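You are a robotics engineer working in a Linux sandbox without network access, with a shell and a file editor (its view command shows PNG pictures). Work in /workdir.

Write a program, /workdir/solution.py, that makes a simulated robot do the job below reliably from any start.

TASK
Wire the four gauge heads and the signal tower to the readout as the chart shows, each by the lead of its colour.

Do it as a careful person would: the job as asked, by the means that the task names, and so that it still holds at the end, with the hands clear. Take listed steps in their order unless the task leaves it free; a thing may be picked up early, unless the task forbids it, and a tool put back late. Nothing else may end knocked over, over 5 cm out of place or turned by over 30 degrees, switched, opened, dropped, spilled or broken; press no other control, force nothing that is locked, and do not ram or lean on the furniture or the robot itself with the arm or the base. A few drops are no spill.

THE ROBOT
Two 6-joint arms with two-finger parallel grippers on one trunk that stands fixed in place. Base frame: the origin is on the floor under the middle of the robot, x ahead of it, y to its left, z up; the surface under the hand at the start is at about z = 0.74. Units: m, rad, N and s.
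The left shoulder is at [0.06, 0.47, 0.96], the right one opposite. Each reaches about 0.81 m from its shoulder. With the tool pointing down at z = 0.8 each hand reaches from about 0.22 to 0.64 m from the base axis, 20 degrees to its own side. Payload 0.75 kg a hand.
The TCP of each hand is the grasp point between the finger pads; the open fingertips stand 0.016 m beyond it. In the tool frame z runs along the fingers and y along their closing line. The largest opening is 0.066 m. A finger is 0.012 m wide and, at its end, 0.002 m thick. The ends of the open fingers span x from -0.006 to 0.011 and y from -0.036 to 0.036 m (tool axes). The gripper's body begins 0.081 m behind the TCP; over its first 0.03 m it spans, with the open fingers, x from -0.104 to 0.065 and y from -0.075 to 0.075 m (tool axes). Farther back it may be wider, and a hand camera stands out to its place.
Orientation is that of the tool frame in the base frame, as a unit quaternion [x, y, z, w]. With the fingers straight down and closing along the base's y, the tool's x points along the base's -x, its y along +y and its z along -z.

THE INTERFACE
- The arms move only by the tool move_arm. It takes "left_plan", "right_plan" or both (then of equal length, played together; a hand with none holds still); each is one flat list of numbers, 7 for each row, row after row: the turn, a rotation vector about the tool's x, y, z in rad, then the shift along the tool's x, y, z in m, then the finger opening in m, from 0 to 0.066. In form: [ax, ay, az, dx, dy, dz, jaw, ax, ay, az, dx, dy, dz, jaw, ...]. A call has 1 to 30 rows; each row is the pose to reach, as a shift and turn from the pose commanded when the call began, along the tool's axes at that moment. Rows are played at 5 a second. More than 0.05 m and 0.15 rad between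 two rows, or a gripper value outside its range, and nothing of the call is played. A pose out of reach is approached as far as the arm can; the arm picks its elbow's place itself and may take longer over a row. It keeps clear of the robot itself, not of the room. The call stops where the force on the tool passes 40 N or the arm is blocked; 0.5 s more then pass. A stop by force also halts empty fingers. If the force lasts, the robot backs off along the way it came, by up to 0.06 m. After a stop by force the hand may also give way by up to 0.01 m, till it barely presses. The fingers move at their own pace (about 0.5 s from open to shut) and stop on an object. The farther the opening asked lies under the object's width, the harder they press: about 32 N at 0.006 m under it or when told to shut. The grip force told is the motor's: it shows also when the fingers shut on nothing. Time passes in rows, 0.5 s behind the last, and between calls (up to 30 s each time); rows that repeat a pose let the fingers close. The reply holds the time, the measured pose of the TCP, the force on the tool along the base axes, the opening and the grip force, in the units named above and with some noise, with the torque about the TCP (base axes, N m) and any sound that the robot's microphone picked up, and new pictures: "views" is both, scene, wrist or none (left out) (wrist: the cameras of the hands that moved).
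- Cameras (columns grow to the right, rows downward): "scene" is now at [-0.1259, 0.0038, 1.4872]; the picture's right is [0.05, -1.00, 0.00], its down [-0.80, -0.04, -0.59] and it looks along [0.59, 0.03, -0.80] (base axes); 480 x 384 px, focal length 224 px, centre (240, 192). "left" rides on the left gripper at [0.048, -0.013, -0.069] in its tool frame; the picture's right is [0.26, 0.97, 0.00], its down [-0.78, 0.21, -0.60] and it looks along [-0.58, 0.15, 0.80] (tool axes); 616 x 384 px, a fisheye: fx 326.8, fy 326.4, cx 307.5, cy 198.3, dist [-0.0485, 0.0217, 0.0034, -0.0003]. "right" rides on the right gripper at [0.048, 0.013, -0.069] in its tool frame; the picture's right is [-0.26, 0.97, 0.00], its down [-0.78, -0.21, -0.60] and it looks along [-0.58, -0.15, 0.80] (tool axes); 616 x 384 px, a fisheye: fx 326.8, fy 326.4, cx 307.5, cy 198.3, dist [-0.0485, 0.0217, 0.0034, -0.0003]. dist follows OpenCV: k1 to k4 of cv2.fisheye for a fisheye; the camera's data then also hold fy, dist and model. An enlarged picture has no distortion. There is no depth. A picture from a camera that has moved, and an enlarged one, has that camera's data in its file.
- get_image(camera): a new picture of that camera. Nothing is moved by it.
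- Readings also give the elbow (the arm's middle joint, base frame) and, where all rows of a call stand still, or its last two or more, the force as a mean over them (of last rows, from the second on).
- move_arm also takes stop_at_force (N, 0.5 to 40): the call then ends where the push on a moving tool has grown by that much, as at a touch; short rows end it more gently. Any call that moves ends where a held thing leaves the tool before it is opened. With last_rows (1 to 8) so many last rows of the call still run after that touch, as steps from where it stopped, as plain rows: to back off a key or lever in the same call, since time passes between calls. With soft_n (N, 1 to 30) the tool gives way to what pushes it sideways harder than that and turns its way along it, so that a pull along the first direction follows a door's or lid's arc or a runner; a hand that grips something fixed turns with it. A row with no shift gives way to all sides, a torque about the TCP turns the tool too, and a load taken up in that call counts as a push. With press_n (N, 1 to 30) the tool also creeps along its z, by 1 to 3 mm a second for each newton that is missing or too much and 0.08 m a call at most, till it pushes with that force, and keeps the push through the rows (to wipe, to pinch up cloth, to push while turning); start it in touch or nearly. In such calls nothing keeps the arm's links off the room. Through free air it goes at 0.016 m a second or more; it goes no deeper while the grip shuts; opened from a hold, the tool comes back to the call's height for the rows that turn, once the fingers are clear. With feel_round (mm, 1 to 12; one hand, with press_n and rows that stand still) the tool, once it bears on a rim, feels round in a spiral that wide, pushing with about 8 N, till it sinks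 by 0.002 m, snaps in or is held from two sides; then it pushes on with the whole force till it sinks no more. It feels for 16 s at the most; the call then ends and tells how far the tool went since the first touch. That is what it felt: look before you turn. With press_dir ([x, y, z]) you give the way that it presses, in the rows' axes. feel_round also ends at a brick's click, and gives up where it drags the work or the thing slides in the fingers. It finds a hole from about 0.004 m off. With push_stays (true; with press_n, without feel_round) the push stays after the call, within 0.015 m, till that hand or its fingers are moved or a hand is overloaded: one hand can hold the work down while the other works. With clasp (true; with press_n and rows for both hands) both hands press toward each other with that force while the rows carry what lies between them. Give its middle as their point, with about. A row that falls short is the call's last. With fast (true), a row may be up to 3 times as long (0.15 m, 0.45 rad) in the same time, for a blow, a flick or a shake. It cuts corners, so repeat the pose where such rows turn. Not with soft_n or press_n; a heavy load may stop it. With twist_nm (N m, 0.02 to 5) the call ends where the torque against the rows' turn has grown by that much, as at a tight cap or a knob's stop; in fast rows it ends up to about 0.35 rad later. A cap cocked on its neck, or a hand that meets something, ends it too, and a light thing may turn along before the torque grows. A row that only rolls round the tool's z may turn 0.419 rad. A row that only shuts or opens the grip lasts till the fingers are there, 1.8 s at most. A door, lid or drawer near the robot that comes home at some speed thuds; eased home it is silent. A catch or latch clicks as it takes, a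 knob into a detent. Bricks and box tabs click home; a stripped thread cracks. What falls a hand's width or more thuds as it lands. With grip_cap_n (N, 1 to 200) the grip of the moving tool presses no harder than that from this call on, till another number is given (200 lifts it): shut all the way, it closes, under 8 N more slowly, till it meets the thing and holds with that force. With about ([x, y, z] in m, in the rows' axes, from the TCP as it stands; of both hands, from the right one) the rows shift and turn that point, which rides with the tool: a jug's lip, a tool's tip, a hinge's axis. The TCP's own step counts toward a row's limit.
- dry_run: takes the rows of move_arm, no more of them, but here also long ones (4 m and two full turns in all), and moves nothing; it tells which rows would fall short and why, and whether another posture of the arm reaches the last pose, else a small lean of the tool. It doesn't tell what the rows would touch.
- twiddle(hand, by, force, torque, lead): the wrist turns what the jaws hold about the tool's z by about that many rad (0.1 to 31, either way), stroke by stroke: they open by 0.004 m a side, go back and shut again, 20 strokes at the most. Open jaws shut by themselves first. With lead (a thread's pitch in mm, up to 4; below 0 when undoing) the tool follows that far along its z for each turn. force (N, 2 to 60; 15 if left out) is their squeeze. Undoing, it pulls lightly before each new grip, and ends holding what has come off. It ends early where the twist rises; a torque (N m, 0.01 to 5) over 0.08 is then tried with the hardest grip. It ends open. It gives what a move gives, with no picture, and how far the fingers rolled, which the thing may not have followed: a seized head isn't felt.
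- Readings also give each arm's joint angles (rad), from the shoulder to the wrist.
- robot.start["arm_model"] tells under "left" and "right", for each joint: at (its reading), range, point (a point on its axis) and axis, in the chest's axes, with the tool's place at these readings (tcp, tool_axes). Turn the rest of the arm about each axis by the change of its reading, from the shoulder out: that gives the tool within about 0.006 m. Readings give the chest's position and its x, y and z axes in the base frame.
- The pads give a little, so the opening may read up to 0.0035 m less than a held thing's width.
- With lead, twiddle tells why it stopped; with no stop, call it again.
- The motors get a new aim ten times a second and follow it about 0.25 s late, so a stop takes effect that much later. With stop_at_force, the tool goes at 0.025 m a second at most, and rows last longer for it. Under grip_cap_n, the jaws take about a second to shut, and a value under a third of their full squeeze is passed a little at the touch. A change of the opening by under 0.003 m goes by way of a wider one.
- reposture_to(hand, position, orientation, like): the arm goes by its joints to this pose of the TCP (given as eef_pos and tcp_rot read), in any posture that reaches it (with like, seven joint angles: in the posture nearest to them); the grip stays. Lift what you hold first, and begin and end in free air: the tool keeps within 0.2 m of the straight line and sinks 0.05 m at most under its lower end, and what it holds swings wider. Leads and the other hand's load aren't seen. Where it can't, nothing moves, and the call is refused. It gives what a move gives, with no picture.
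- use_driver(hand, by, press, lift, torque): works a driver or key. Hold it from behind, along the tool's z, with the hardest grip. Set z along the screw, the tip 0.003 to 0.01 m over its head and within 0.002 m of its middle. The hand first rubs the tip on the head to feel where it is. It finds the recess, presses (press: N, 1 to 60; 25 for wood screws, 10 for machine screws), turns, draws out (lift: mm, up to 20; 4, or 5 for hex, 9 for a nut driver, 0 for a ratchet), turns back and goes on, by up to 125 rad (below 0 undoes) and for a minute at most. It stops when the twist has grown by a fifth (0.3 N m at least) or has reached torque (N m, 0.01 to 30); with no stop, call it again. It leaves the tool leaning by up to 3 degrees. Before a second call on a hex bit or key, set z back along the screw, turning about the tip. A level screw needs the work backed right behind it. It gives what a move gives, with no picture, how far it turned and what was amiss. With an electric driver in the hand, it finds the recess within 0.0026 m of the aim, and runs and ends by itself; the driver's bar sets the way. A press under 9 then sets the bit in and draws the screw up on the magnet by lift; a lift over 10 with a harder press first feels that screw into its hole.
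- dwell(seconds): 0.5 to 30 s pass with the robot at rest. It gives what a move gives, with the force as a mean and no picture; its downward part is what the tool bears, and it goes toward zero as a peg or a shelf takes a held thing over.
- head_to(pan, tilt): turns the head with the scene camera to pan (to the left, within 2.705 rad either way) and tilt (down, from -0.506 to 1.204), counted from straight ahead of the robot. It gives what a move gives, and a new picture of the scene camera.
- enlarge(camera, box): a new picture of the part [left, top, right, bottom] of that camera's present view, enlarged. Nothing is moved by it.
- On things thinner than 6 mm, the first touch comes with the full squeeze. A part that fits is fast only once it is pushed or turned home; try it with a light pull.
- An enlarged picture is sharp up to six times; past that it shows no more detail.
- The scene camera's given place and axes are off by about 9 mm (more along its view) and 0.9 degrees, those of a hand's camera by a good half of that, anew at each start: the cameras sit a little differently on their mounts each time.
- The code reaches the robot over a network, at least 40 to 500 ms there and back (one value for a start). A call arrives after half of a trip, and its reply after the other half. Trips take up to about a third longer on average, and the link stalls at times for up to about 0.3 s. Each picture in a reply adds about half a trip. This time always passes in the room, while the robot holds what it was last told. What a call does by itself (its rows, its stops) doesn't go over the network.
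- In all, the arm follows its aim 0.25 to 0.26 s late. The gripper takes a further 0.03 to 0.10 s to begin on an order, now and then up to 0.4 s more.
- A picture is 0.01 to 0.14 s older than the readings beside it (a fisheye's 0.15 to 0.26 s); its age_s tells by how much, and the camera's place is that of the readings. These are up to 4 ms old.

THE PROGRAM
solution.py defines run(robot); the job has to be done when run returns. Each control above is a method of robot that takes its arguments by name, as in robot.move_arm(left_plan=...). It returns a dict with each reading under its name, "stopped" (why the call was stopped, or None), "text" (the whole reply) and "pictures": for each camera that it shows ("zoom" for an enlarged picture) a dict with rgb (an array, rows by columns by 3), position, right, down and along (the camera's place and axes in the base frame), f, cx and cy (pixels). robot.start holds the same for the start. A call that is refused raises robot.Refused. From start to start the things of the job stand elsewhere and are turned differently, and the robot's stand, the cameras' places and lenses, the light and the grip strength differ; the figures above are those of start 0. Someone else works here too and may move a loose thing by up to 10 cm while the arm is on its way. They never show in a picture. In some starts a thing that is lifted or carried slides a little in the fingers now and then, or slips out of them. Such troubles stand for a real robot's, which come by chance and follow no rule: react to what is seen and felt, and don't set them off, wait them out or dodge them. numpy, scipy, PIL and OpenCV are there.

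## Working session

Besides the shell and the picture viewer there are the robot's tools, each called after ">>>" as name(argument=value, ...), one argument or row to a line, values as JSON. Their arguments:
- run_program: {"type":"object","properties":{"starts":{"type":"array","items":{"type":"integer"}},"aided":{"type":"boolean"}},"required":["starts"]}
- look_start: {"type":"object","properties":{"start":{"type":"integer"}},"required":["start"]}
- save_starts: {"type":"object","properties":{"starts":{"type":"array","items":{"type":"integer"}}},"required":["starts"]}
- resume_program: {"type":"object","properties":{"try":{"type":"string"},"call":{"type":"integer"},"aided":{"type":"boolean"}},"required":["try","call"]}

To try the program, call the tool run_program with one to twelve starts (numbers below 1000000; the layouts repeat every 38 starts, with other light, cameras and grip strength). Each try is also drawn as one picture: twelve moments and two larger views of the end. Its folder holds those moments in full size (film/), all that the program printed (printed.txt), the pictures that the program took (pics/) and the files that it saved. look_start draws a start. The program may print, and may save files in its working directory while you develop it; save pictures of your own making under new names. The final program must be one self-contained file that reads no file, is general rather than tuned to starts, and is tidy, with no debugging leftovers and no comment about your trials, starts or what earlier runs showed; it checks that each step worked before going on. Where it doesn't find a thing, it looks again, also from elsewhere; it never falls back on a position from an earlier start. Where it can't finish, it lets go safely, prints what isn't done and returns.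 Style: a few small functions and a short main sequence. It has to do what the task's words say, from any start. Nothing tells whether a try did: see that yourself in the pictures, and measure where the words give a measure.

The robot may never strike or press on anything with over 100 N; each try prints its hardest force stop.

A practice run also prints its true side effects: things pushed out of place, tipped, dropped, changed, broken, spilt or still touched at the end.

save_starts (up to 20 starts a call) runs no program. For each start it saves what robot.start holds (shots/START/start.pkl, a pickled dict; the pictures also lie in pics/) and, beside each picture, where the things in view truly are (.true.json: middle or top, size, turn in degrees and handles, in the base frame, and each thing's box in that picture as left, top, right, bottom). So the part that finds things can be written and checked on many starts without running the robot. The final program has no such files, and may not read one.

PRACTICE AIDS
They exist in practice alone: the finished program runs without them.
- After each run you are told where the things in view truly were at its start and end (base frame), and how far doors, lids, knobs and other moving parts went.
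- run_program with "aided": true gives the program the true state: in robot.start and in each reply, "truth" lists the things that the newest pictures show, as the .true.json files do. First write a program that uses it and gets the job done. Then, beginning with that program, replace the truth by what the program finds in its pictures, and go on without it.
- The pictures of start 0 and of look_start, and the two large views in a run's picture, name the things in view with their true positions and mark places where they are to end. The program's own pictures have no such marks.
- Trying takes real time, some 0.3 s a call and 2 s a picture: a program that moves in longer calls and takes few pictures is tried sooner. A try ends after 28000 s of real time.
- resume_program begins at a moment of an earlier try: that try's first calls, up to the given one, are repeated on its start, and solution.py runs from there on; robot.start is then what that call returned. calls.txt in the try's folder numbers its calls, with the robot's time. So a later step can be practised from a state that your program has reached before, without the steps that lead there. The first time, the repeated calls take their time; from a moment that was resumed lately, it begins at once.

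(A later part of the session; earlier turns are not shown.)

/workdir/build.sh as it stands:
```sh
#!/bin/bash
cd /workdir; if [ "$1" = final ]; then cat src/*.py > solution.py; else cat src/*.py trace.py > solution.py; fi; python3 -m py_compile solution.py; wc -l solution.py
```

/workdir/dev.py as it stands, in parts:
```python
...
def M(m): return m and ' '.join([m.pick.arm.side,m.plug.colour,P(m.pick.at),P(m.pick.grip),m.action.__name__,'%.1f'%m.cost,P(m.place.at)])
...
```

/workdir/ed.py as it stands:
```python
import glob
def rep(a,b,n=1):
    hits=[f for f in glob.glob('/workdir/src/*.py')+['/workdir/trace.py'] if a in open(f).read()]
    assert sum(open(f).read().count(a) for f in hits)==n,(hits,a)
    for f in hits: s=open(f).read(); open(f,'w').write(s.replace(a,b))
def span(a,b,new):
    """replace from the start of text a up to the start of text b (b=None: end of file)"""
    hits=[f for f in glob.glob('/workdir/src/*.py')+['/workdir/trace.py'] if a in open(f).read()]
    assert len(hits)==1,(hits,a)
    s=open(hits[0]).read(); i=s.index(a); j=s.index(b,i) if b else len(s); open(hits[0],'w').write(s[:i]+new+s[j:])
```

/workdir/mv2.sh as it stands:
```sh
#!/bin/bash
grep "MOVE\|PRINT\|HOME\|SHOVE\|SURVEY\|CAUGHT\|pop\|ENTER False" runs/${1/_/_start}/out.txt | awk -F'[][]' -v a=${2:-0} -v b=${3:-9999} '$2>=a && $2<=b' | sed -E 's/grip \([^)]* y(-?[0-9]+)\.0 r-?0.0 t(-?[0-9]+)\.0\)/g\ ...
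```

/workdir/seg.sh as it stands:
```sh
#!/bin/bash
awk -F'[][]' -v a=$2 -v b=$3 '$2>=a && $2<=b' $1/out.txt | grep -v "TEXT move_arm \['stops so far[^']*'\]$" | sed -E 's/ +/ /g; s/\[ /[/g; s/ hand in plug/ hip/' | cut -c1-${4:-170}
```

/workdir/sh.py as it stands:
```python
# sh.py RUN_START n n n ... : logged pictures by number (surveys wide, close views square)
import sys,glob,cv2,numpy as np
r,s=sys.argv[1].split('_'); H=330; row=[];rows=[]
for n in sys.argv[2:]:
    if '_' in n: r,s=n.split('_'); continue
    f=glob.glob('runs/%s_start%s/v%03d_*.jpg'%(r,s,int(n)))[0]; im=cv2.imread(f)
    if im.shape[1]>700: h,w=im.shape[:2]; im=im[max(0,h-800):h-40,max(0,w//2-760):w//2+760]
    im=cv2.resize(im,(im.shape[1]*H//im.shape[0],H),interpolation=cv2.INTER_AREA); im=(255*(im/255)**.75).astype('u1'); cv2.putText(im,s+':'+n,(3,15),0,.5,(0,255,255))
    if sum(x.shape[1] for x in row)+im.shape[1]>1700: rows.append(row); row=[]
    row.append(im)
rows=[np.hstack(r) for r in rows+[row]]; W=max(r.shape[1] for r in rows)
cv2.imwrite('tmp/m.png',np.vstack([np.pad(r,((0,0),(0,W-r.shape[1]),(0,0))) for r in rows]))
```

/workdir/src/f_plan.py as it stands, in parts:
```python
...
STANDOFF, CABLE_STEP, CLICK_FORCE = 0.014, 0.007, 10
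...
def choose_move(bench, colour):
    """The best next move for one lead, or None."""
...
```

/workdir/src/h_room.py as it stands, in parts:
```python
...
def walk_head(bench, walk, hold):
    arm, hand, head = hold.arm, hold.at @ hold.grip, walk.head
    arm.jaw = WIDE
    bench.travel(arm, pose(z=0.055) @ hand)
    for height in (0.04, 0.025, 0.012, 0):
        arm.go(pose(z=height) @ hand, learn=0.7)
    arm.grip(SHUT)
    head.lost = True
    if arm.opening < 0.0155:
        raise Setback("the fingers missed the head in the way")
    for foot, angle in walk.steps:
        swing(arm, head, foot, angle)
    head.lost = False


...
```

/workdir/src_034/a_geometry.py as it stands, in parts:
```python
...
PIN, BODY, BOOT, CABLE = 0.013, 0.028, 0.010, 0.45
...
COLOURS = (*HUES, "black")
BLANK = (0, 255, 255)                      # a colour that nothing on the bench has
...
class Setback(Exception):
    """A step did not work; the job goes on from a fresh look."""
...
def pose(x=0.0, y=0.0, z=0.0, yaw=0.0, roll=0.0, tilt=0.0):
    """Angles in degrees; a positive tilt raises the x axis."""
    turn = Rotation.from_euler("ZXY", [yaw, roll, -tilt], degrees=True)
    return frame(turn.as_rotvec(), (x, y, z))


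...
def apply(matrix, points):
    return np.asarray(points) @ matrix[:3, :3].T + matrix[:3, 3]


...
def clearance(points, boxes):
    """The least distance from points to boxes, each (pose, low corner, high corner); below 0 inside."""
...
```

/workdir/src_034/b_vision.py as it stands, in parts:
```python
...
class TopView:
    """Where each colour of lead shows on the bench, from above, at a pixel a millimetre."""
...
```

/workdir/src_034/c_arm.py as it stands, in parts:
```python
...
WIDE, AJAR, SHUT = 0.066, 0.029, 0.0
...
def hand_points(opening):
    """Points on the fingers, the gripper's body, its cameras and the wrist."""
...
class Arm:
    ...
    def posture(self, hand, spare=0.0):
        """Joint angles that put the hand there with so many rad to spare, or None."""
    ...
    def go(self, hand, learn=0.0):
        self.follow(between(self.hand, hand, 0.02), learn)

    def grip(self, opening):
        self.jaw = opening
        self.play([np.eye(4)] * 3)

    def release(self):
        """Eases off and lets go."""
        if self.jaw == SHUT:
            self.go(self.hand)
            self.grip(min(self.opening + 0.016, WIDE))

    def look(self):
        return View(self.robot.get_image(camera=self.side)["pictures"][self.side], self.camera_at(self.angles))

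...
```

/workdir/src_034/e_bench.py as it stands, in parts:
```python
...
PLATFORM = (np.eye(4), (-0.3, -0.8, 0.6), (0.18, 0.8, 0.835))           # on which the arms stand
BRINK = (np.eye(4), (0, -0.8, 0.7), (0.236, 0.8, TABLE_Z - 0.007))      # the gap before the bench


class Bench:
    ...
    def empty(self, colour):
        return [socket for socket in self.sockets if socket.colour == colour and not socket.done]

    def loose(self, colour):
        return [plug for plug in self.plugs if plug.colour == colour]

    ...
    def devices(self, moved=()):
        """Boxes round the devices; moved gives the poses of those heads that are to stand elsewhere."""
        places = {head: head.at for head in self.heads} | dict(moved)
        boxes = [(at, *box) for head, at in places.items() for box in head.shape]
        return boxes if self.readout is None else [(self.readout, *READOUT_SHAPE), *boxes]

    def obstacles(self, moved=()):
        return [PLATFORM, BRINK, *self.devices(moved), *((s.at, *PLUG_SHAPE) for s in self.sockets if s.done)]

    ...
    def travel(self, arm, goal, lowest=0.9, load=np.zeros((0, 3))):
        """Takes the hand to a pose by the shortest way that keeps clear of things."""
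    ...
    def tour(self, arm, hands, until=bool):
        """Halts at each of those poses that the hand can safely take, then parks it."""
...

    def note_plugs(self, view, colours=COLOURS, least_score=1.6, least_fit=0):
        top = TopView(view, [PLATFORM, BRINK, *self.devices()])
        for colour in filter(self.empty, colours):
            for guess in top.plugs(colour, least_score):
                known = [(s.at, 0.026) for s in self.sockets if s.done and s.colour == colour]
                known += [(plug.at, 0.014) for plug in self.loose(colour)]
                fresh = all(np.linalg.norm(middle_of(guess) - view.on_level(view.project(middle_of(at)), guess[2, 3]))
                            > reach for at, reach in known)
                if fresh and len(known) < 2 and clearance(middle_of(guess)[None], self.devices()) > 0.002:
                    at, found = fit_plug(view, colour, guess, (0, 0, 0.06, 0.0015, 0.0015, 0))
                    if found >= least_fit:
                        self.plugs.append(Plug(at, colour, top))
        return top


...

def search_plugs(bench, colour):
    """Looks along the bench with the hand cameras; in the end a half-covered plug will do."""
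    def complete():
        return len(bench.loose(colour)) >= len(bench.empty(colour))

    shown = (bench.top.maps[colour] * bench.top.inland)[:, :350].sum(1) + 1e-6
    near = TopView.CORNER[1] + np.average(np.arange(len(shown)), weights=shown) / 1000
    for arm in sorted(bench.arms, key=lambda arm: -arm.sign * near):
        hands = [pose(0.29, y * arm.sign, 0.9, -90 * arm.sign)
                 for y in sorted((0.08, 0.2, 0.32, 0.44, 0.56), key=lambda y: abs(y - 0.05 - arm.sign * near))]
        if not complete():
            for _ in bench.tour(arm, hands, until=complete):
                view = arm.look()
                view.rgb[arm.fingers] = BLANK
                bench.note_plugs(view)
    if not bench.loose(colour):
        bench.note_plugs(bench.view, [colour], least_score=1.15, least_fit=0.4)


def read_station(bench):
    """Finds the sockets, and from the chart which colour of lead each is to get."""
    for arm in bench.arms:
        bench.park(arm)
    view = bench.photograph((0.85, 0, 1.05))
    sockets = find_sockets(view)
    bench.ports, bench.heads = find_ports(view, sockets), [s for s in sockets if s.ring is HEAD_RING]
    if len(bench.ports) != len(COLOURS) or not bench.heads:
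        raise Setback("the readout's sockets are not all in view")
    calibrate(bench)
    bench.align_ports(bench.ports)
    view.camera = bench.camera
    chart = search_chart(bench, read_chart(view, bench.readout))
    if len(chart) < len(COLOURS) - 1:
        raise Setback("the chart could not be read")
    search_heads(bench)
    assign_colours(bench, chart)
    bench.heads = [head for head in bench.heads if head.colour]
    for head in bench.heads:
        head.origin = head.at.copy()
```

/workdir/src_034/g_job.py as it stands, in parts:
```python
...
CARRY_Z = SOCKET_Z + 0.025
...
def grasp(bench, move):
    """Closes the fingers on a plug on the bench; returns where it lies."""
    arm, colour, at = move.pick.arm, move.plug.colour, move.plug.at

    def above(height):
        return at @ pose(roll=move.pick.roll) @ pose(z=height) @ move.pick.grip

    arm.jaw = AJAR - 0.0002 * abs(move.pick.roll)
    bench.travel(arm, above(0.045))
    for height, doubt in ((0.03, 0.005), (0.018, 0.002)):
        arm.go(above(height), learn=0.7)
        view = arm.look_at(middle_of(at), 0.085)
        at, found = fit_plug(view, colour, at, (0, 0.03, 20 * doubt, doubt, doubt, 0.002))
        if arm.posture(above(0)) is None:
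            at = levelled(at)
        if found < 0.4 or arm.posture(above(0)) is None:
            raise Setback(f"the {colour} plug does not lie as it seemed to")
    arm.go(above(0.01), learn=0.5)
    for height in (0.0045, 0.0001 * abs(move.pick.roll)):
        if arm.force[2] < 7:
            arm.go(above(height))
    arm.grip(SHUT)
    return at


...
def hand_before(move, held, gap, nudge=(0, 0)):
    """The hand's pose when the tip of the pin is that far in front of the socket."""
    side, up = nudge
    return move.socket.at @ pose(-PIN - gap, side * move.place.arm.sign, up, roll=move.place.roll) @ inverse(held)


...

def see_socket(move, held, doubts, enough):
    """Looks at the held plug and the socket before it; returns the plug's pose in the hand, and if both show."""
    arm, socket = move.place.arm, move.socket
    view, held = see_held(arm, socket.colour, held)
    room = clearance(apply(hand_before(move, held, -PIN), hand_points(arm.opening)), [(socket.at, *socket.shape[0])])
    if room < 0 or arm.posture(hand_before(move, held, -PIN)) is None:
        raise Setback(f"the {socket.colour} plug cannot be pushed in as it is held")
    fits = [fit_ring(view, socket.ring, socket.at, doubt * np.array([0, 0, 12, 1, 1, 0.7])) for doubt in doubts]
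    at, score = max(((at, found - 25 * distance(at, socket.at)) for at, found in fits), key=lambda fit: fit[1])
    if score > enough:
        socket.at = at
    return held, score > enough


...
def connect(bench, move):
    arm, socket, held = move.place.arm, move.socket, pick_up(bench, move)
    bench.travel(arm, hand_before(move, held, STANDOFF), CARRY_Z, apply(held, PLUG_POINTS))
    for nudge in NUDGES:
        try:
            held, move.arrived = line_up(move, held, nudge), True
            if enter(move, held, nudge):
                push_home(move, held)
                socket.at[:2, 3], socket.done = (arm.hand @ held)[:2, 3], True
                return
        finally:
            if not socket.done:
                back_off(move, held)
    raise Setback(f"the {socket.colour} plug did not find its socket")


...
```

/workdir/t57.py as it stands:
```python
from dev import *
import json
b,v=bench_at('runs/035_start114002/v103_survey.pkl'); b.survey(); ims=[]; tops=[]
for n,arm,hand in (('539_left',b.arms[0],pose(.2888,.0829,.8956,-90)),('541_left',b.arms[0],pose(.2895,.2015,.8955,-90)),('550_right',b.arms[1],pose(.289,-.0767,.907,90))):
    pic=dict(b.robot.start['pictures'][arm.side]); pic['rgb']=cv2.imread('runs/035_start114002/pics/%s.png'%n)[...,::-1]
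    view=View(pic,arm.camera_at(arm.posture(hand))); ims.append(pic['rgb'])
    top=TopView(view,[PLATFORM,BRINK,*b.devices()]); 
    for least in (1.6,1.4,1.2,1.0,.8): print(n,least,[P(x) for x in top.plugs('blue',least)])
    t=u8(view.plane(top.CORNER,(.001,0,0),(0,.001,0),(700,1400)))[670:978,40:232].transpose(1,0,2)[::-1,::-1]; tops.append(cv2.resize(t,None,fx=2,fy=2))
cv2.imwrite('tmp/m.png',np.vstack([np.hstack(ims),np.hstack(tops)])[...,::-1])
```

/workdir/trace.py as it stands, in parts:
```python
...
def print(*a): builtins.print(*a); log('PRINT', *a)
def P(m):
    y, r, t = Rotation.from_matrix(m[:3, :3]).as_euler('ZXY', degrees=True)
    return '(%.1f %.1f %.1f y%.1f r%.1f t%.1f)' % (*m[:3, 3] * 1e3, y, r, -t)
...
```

View /workdir/tmp/m.png

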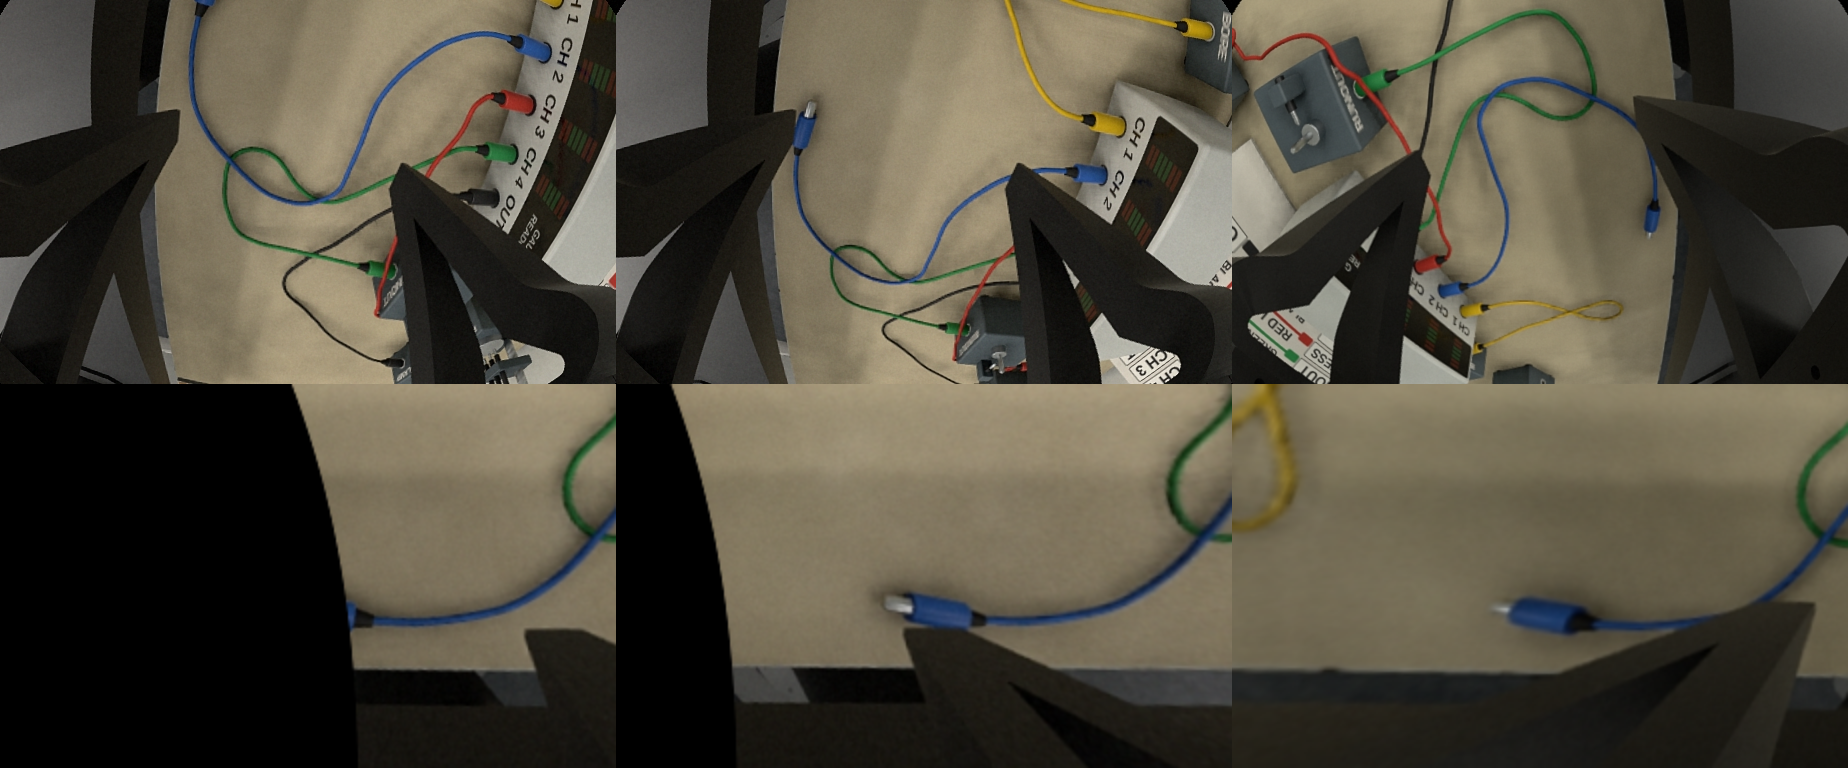

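```bash
cd /workdir; cat > tmp/e.py <<'E'
from ed import *
span('def search_plugs(bench, colour):','def read_station','''def search_plugs(bench, colour):
    """Looks along the bench's edge and the devices with the hand cameras; in the end a half-covered plug will do."""
    def complete():
        return len(bench.loose(colour)) >= len(bench.empty(colour))

    shown = (bench.top.maps[colour] * bench.top.inland)[:, :350].sum(1) + 1e-6
    near = TopView.CORNER[1] + np.average(np.arange(len(shown)), weights=shown) / 1000
    arms, views = sorted(bench.arms, key=lambda arm: -arm.sign * near), [bench.view]
    for (x, z), arm in itertools.product(((0.255, 0.9), (0.45, 0.97)), arms):
        hands = [pose(x, y * arm.sign, z, -90 * arm.sign)
                 for y in sorted((0.08, 0.2, 0.32, 0.44, 0.56), key=lambda y: abs(y - 0.05 - arm.sign * near))]
        if not complete():
            for _ in bench.tour(arm, hands, until=complete):
                views.append(arm.look())
                views[-1].rgb[arm.fingers] = BLANK
                bench.note_plugs(views[-1])
    for least_score, view in itertools.product((1.4, 1.15), views):
        if not bench.loose(colour):
            bench.note_plugs(view, [colour], least_score)


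''')
span('    def note_plugs(self, view','        for colour in filter(self.empty','''    def note_plugs(self, view, colours=COLOURS, least_score=CLEAR_PLUG):
        """A plug that scores less than a clear one has to show its outline, and may lie at the very brink."""
        lenient = least_score < CLEAR_PLUG
        top = TopView(view, [PLATFORM, *self.devices()] + [BRINK] * (not lenient))
''')
rep('if found >= least_fit:','if found > 0.4 or not lenient:')
rep('''# the gap before the bench
''','''# the gap before the bench
CLEAR_PLUG = 1.6                                                        # what a plug in full view scores
''')
E
PYTHONPATH=. python3 tmp/e.py; cat >> t57.py <<'E'
for least in (1.6,1.4,1.15): b.plugs=[]; b.note_plugs(view,['blue'],least); print(least,[P(p.at) for p in b.plugs],M(choose_move(b,'blue')))
for arm in b.arms: print([[arm.posture(h:=pose(x,y*arm.sign,z,-90*arm.sign),.045) is not None and clearance(apply(h, hand_points(WIDE)), b.obstacles()) > 0.025 for y in (0.08, 0.2, 0.32, 0.44, 0.56)] for x,z in ((0.255, 0.9), (0.45, 0.97))])
E
python3 t57.py | tail -5 | sed 's/np.True_/1/g'; ./mv2.sh 035_190005 | cut -c1-130 | sed -n '9,26p'
```

```text
1.6 [] None
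1.4 ['(216 132 747 y82 r0 t-0)'] left blue (216 132 747 y82 r16 t-0) (-21 0 -4 y-0 r0 t15) connect 4.3 (420 474 770 y18 r0 t-0)
1.15 ['(216 132 747 y82 r0 t-0)'] left blue (216 132 747 y82 r16 t-0) (-21 0 -4 y-0 r0 t15) connect 4.3 (420 474 770 y18 r0 t-0)
[[1, 1, 1, 1, 1], [1, 1, 1, 1, 1]]
[[1, 1, 1, 1, 1], [1, 1, 1, 1, 1]]
[185] red plug did not click.
[199] v038  right red (437 -11 y64 r-16) g-0,23 connect (478 14 y3.5) costs 3.1 0.5 0.0 tangle 0.02
[220] HOME red 1 right (1.0 0.7 -1.6 y-0.3 r-0.3) True 3 [-13.2, -1.7, 1.3]
[233] v047  right green (339 -201 y102) g-0,23 connect (528 -185 y7.3 r8.0) costs 4.4 0.0 0.0 tangle 0.23
[240] right arm fell short (stopped in row 1 (right hand): the force on the tool passed its limit at 40 N (the readings are from a
[254] v050  right green (319 -279 742 y81) g-0,23 tug (306 -368 y81) costs 4.7 0.0 0.0 tangle 0.27
[277] v051  right green (347 -207 y96) g-0,23 connect (481 -31 y3.5) costs 1.9 0.0 0.0 tangle 0.00
[286] right arm fell short (stopped in row 1 (right hand): the force on the tool passed its limit at 40 N (the readings are from a
[301] v054  right green (354 -210 y97) g-0,23 hand_over (430 -180 y90) costs 3.5 0.0 0.0 tangle 0.00
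[326] v058  right green (428 -188 y98 r-8.0) g-0,29 connect (528 -185 y7.3) costs 3.0 0.4 0.3 tangle 0.02
[347] HOME green 2 right (0.4 -0.5 -1.1 y0.2 r-0.2 t-0.1) True 3 [-12.1, -0.8, 0.4]
[360] v067  right green (295 -302 y107) g-0,29 connect (481 -31 y3.5) costs 4.1 0.3 0.3 tangle 0.04
[369] right arm fell short (stopped in row 1 (right hand): the force on the tool passed its limit at 40 N (the readings are from a
[384] v070  right green (299 -307 y114) g-0,29 hand_over (310 -30 y90) costs 6.4 0.3 0.0 tangle 0.05
[409] v074  left yellow (398 198 y-104) g-0,23 connect (473 106 y3.5) costs 0.6 0.0 0.0 tangle 0.01
[428] HOME yellow 1 left (-1.6 -0.4 0.4 y-0.2 r0.3 t-0.2) True 1 [-11.1, 2.4, 1.7]
[441] v083  left yellow (466 190 y-43 r8.0) g-0,23 connect (486 229 y-10) costs 1.7 0.2 0.0 tangle 0.08
[460] HOME yellow 2 left (-1.6 -0.0 0.2 y-0.1 r0.0 t-0.6) True 1 [-11.6, 3.5, 2.3]
```

```bash
cd /workdir; for r in "234 243" "278 290" "364 372"; do ./seg.sh runs/035_start190005 $r 150 | cut -c1-150; echo; done; python3 sh.py 035_190005 48 49 52 53 69
```

```text
[234] go r 22 (343.6 -221.3 787.9 y102.9 r0.0 t23.0) err [-1.9 1. 1.6] F [0.4, 0.3, 1.9] 0.0295 
[235] go r 1 (343.6 -221.3 773.0 y102.9 r0.0 t23.0) err [-0.9 2. -1.6] F [-1.9, -1.0, 1.7] 0.0295 
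[236] plug v048_green.jpg (337.8 -197.9 745.2 y102.6 r0.0 t1.8) d (4.1 0.4 -2.2 y-0.3 r0.0 t1.8) f 0.77 hip (-21.1 -0.1 26.9 y0.5 r0.1 t21.1)
[237] go r 1 (342.3 -217.8 758.1 y102.6 r0.0 t24.8) err [0.2 3. 1.4] F [0.6, 0.1, 0.8] 0.0295 
[238] plug v049_green.jpg (337.6 -197.8 745.5 y102.5 r0.0 t1.7) d (0.2 0.2 0.3 y-0.1 r-0.0 t-0.1) f 0.76 hip (-17.2 -1.0 14.5 y0.2 r-0.3 t23.3)
[239] go r 1 (342.0 -217.4 750.5 y102.5 r0.0 t24.7) err [2.4 1.5 3.8] F [0.6, -0.3, 8.6] 0.0292 
[240] TEXT move_arm ['stopped in row 1 (right hand): the force on the tool passed its limit at 40 N (the readings are from after the stop); the comman
[240] PRINT Looking again: the right arm fell short (stopped in row 1 (right hand): the force on the tool passed its limit at 40 N (the readings are f
[241] go r 1 (345.7 -215.1 755.3 y101.9 r-0.6 t25.2) err [0. -0. 0.1] F [0.4, -0.6, 6.2] 0.0 
[243] go r 2 (348.4 -229.7 787.4 y101.9 r-0.4 t25.2) err [-6.3 -0.5 -5.2] F [1.9, 1.1, -2.5] 0.0158 

[278] go r 21 (349.9 -227.8 787.9 y96.5 r0.0 t23.0) err [-2.2 -1.7 -1.3] F [1.4, 0.6, 0.8] 0.0288 
[279] go r 1 (349.9 -227.8 773.0 y96.5 r0.0 t23.0) err [-0.7 -1.2 -1.3] F [-2.8, -1.3, 1.9] 0.0288 
[280] plug v052_green.jpg (345.9 -203.9 744.9 y97.1 r-0.0 t1.9) d (4.2 1.2 -2.5 y0.6 r-0.0 t1.9) f 0.76 hip (-24.5 -0.1 27.6 y-0.8 r-0.0 t20.8)
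[281] go r 1 (348.5 -224.2 757.8 y97.1 r-0.0 t24.9) err [-0.5 0.9 -0.1] F [-0.5, -0.3, 1.4] 0.0288 
[282] plug v053_green.jpg (345.9 -203.8 744.8 y96.9 r-0.0 t1.6) d (0.1 -0.0 -0.1 y-0.3 r-0.0 t-0.3) f 0.74 hip (-19.2 0.3 13.4 y0.4 r-0.3 t23.1)
[283] go r 1 (348.3 -223.8 749.8 y96.9 r-0.0 t24.6) err [0.6 0.2 -0.3] F [-1.7, -1.3, 1.4] 0.0288 
[284] go r 1 (348.3 -223.7 744.3 y96.9 r-0.0 t24.6) err [0.6 -0.9 0.1] F [-0.3, -0.1, 1.6] 0.0288 
[285] go r 1 (348.3 -223.5 739.8 y96.9 r-0.0 t24.6) err [0.6 -1.4 1. ] F [-3.3, -4.0, 11.7] 0.0295 
[286] TEXT move_arm ['stopped in row 1 (right hand): the force on the tool passed its limit at 40 N (the readings are from after the stop); the comman
[286] PRINT Looking again: the right arm fell short (stopped in row 1 (right hand): the force on the tool passed its limit at 40 N (the readings are f
[287] go r 5 (349.9 -227.8 745.0 y96.5 r0.0 t23.0) err [3.5 0.5 3.8] F [-1.6, -1.7, 2.3] 0.0137 
[288] go r 1 (353.4 -227.3 748.7 y96.4 r-0.4 t23.1) err [0.7 -0.4 0.2] F [-1.1, -0.4, -0.5] 0.0137 
[290] go r 2 (355.7 -240.7 781.6 y96.6 r-0.4 t23.0) err [0.4 -0. -0.8] F [1.9, 1.6, -2.5] 0.0295 

[364] go r 1 (298.6 -315.2 757.4 y106.7 r0.0 t30.7) err [0.5 -0.3 -1.2] F [1.1, 0.4, 1.6] 0.0295 
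[365] plug v069_green.jpg (292.7 -296.9 744.9 y106.9 r0.0 t1.3) d (-0.2 0.3 0.6 y0.3 r0.0 t-0.5) f 0.67 hip (-19.4 -0.6 11.7 y-0.0 r0.1 t29.5)
[366] go r 1 (298.3 -315.2 750.1 y106.9 r0.0 t30.3) err [0.2 -0.8 0.8] F [1.2, -0.9, 1.6] 0.0295 
[367] go r 1 (298.3 -315.1 744.6 y106.9 r0.0 t30.3) err [1. -0.3 0.5] F [-1.2, 0.5, 0.9] 0.0295 
[368] go r 1 (298.2 -315.0 740.1 y106.9 r0.0 t30.3) err [0.4 -0.2 1.1] F [-4.2, -1.8, 12.0] 0.0302 
[369] TEXT move_arm ['stopped in row 1 (right hand): the force on the tool passed its limit at 40 N (the readings are from after the stop); the comman
[369] PRINT Looking again: the right arm fell short (stopped in row 1 (right hand): the force on the tool passed its limit at 40 N (the readings are f
[370] go r 5 (301.1 -320.5 745.0 y107.8 r-0.0 t29.0) err [6.9 -0.2 3.6] F [-0.3, -0.1, 1.9] 0.0137 
[371] go r 1 (308.0 -320.7 748.6 y107.6 r-1.3 t28.8) err [0.9 -0.3 0. ] F [-0.7, 0.3, -1.9] 0.0137 
```

View /workdir/tmp/m.png

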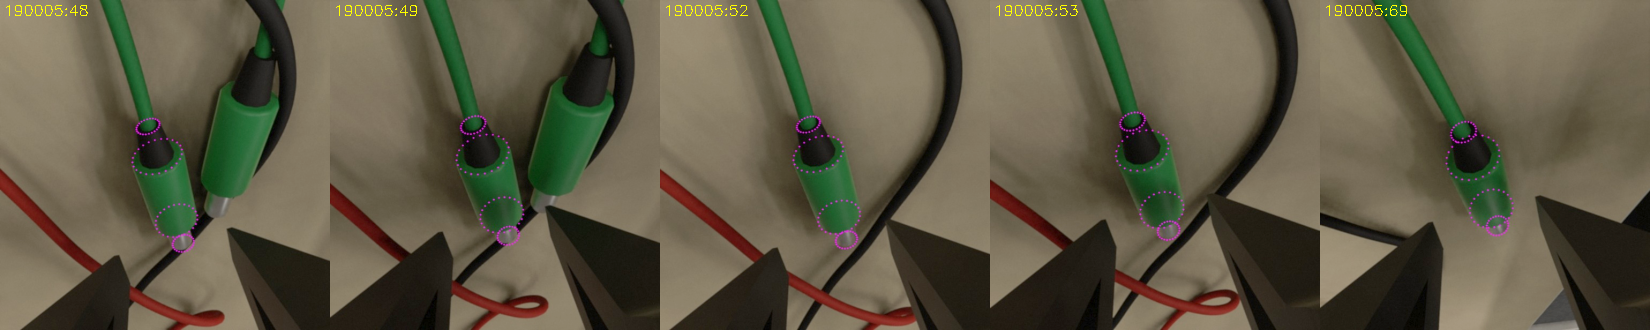

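```bash
cd /workdir; grep -h -B1 "TEXT.*stopped in row [123] .*passed its limit" runs/029*/out.txt runs/03*/out.txt | grep " go " | cut -c1-140 | tail -12; cat runs/03[45]*/out.txt | grep -o "PRINT.*" | sed -E 's/(red|green|blue|yellow|black|left|right)/X/g; s/row [0-9]+//' | cut -c1-90 | sort | uniq -c | sort -rn; grep -h -B5 "cannot be pushed\|out of the .* reach" runs/03[45]*/out.txt | grep "plug v" | cut -c1-190 | sed 's/ d (.*) f / f /'
```

```text
[361]     go r 2 (327.9 -320.9 737.0 y-7.8 r0.0 t23.0) err [0.3 1.9 3. ] F [-9.7, -4.3, 16.9] 0.0244 
[161]     go r 1 (322.0 -228.6 741.2 y68.0 r-0.0 t24.8) err [ 1.5 -1.3  0.6] F [-0.6, -1.5, 2.4] 0.0296 
[499]     go r 1 (292.3 -205.0 751.2 y45.5 r16.0 t24.4) err [-1.1 -0.4 -1.5] F [-1.4, -0.1, 3.2] 0.0255 
[239]     go r 1 (342.0 -217.4 750.5 y102.5 r0.0 t24.7) err [2.4 1.5 3.8] F [0.6, -0.3, 8.6] 0.0292 
[285]     go r 1 (348.3 -223.5 739.8 y96.9 r-0.0 t24.6) err [ 0.6 -1.4  1. ] F [-3.3, -4.0, 11.7] 0.0295 
[368]     go r 1 (298.2 -315.0 740.1 y106.9 r0.0 t30.3) err [ 0.4 -0.2  1.1] F [-4.2, -1.8, 12.0] 0.0302 
      5 PRINT Looking again: the fingers missed the X cable.
      5 PRINT Looking again: the X plug cannot be pushed in as it is held.
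      3 PRINT Looking again: the X arm fell short (stopped in  (X hand): the force on the tool pas
      2 PRINT Looking again: the fingers do not hold the X plug.
      2 PRINT Looking again: the X plug did not click.
      2 PRINT Looking again: another lead is caught on the X plug.
      1 PRINT Not done: the X lead is plugged in at 1 of its 2 ends.
      1 PRINT Looking again: the socket for the X plug is not where it was.
      1 PRINT Looking again: the X plug does not lie as it seemed to.
      1 PRINT Looking again: something holds the X plug back.
      1 PRINT Looking again: out of the X arm's reach.
      1 PRINT Looking again: a head in the way did not follow the hand.
[448]   plug v087_blue.jpg (269.5 4.8 779.9 y94.2 r0.4 t13.3) f 0.71 hand in plug (-19.7 0.4 -1.2 y0.0 r0.0 t10.2)
[450]   plug v088_blue.jpg (433.4 12.5 768.6 y8.8 r-0.3 t-0.4) f 0.75 hand in plug (-19.6 0.4 -1.1 y-0.7 r0.0 t10.1)
[195]   plug v033_blue.jpg (296.7 156.7 776.3 y136.2 r-16.4 t3.8) f 0.74 hand in plug (-21.1 -0.7 -2.1 y0.2 r-0.0 t27.9)
[261]   plug v054_red.jpg (374.1 87.2 776.1 y121.4 r-14.9 t17.8) f 0.80 hand in plug (-19.0 0.4 1.1 y-0.5 r-0.1 t6.0)
[263]   plug v055_red.jpg (502.1 -254.6 771.3 y8.3 r0.4 t0.1) f 0.69 hand in plug (-18.8 0.4 1.1 y-1.1 r-0.1 t5.8)
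[239]   plug v047_red.jpg (515.3 9.0 772.6 y10.7 r0.0 t0.0) f 0.78 hand in plug (-17.5 0.4 -1.6 y-0.2 r-0.0 t25.9)
[469]   plug v093_blue.jpg (306.1 65.1 779.1 y106.1 r7.6 t14.1) f 0.70 hand in plug (-20.7 -1.1 0.4 y-0.1 r-0.0 t11.3)
[471]   plug v094_blue.jpg (499.9 53.7 768.7 y11.9 r0.1 t0.1) f 0.61 hand in plug (-20.7 -0.9 0.3 y-0.5 r-0.0 t11.1)
[74]   plug v005_black.jpg (451.0 -98.0 778.7 y76.7 r-7.4 t0.3) f 0.76 hand in plug (-19.4 0.7 -2.9 y-0.2 r-0.0 t19.0)
[76]   plug v006_black.jpg (530.4 -34.8 766.1 y4.5 r-0.9 t-0.6) f 0.80 hand in plug (-19.4 0.7 -2.9 y-0.6 r-0.0 t18.9)
```

```bash
cd /workdir; cat > tmp/e.py <<'E'
from ed import *
rep('''def see_socket(move, held, doubts, enough):''','''def check_hold(move, held):
    arm, socket, hand = move.place.arm, move.socket, hand_before(move, held, -PIN)
    room = clearance(apply(hand, hand_points(arm.opening)), [(socket.at, *socket.shape[0])])
    if room < 0 or arm.posture(hand) is None:
        raise Setback(f"the {socket.colour} plug cannot be pushed in as it is held")


def see_socket(move, held, doubts, enough):''')
rep('''    room = clearance(apply(hand_before(move, held, -PIN), hand_points(arm.opening)), [(socket.at, *socket.shape[0])])
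    if room < 0 or arm.posture(hand_before(move, held, -PIN)) is None:
        raise Setback(f"the {socket.colour} plug cannot be pushed in as it is held")
''','''    check_hold(move, held)
''')
rep('''    bench.travel(arm, hand_before(move, held, STANDOFF), CARRY_Z''','''    check_hold(move, held)
    bench.travel(arm, hand_before(move, held, STANDOFF), CARRY_Z''')
rep('''            arm.go(above(height))
    arm.grip(SHUT)
''','''            arm.go(above(height))
    arm.shut()
''')
rep('''            break
    arm.grip(SHUT)
''','''            break
    arm.shut()
''')
rep('''    arm.grip(SHUT)
    head.lost''','''    arm.shut()
    head.lost''')
rep('''    def release(self):''','''    def shut(self):
        """Fingers that press on the bench are eased first."""
        if self.force[2] > 8:
            self.go(self.hand)
        self.grip(SHUT)

    def release(self):''')
E
PYTHONPATH=. python3 tmp/e.py; grep -h -B4 "missed the .* cable" runs/03[45]*/out.txt | cut -c1-140 | head -30; grep -h "MOVE.* tug " runs/03[45]*/out.txt | wc -l
```

```text
[299]     go r 2 (417.6 9.4 740.0 y111.4 r0.0 t23.0) err [-0.2  2.4  3. ] F [-4.2, -4.2, 2.2] 0.0243 
[300]     go r 2 (417.6 9.4 738.4 y111.4 r0.0 t23.0) err [0.5 3.1 4.2] F [-6.1, -7.1, 4.4] 0.025 
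[301]     go r 2 (417.6 9.4 737.0 y111.4 r0.0 t23.0) err [0.8 3.3 5.8] F [-3.0, -4.2, 5.1] 0.025 
[303]     go r 1 (417.6 9.4 750.0 y111.4 r0.0 t23.0) err [-1.7 -1.3 -7.1] F [5.7, 6.9, -0.3] 0.0 
[303] PRINT Looking again: the fingers missed the red cable.
--
[341]     go r 1 (359.1 -92.4 751.9 y79.9 r0.0 t23.0) err [-1.4  2.4  0.5] F [-2.9, -1.8, 2.2] 0.0243 
[342]     go r 2 (359.1 -92.4 744.4 y79.9 r0.0 t23.0) err [-1.7  1.3  2. ] F [-3.2, -3.9, 4.5] 0.0245 
[343]     go r 2 (359.1 -92.4 743.0 y79.9 r0.0 t23.0) err [-1.5  1.4  3.1] F [-4.8, -4.6, 7.7] 0.0246 
[345]     go r 1 (359.1 -92.4 750.0 y79.9 r0.0 t23.0) err [-5.6  2.1 -3.7] F [0.4, 2.2, -0.5] 0.0 
[345] PRINT Looking again: the fingers missed the red cable.
--
[442]     go l 2 (400.5 -73.6 741.5 y-109.2 r8.0 t23.0) err [ 0.9 -2.2  4.8] F [-1.8, 3.9, 4.7] 0.0235 
[443]     go l 2 (400.5 -73.6 740.0 y-109.2 r8.0 t23.0) err [ 1.7 -2.6  6.4] F [-1.8, 1.3, 3.3] 0.0238 
[444]     go l 2 (400.5 -73.6 738.5 y-109.2 r8.0 t23.0) err [ 1.9 -3.   7. ] F [-1.5, 2.2, 10.0] 0.0241 
[446]     go l 1 (400.5 -73.6 750.0 y-109.2 r8.0 t23.0) err [-5.6  2.5 -5.3] F [1.5, -1.8, 0.4] 0.0 
[446] PRINT Looking again: the fingers missed the blue cable.
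--
[152]     go r 1 (231.8 -226.8 752.1 y107.3 r16.0 t23.0) err [-1.1  1.3  0.8] F [-0.9, 0.8, 1.6] 0.0238 
[153]     go r 2 (231.8 -226.8 744.6 y107.3 r16.0 t23.0) err [-1.5  1.   0.7] F [-1.1, -2.3, 0.8] 0.0238 
[154]     go r 2 (231.8 -226.8 743.1 y107.3 r16.0 t23.0) err [-1.   1.2  1.7] F [-2.5, -4.2, 8.7] 0.023 
[156]     go r 1 (231.8 -226.8 750.1 y107.3 r16.0 t23.0) err [-2.2 -0.6 -1.7] F [2.1, 0.8, -2.0] 0.0 
[156] PRINT Looking again: the fingers missed the green cable.
--
[202]     go l 1 (424.2 155.3 752.3 y81.5 r-24.0 t23.0) err [ 0.9 -2.8  0.7] F [-3.3, 2.6, 1.3] 0.0241 
[203]     go l 2 (424.2 155.3 744.8 y81.5 r-24.0 t23.0) err [ 0.5 -2.1  1.8] F [-1.1, 0.8, 0.8] 0.0241 
[204]     go l 2 (424.2 155.3 743.3 y81.5 r-24.0 t23.0) err [ 0.7 -2.1  3.2] F [-3.6, 1.4, 5.2] 0.0241 
[206]     go l 1 (424.2 155.3 750.3 y81.5 r-24.0 t23.0) err [-1.4  3.1 -6.3] F [2.4, -4.1, -3.5] 0.0 
[206] PRINT Looking again: the fingers missed the red cable.
27
```

```bash
cd /workdir; ./build.sh; python3 mock.py runs/015_start4 30 | tail -1; grep -c CRASH tmp/mock/out.txt; cp -r src src_036; python3 -c "
import random; random.seed(5)
print([l+38*random.randrange(100,26000) for l in (2,2,12,13,14,15,16,17,18,20)])"
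```

```text
1985 solution.py
38 202
0
[779420, 321862, 927440, 450237, 863526, 925087, 815686, 663801, 39918, 583586]
```

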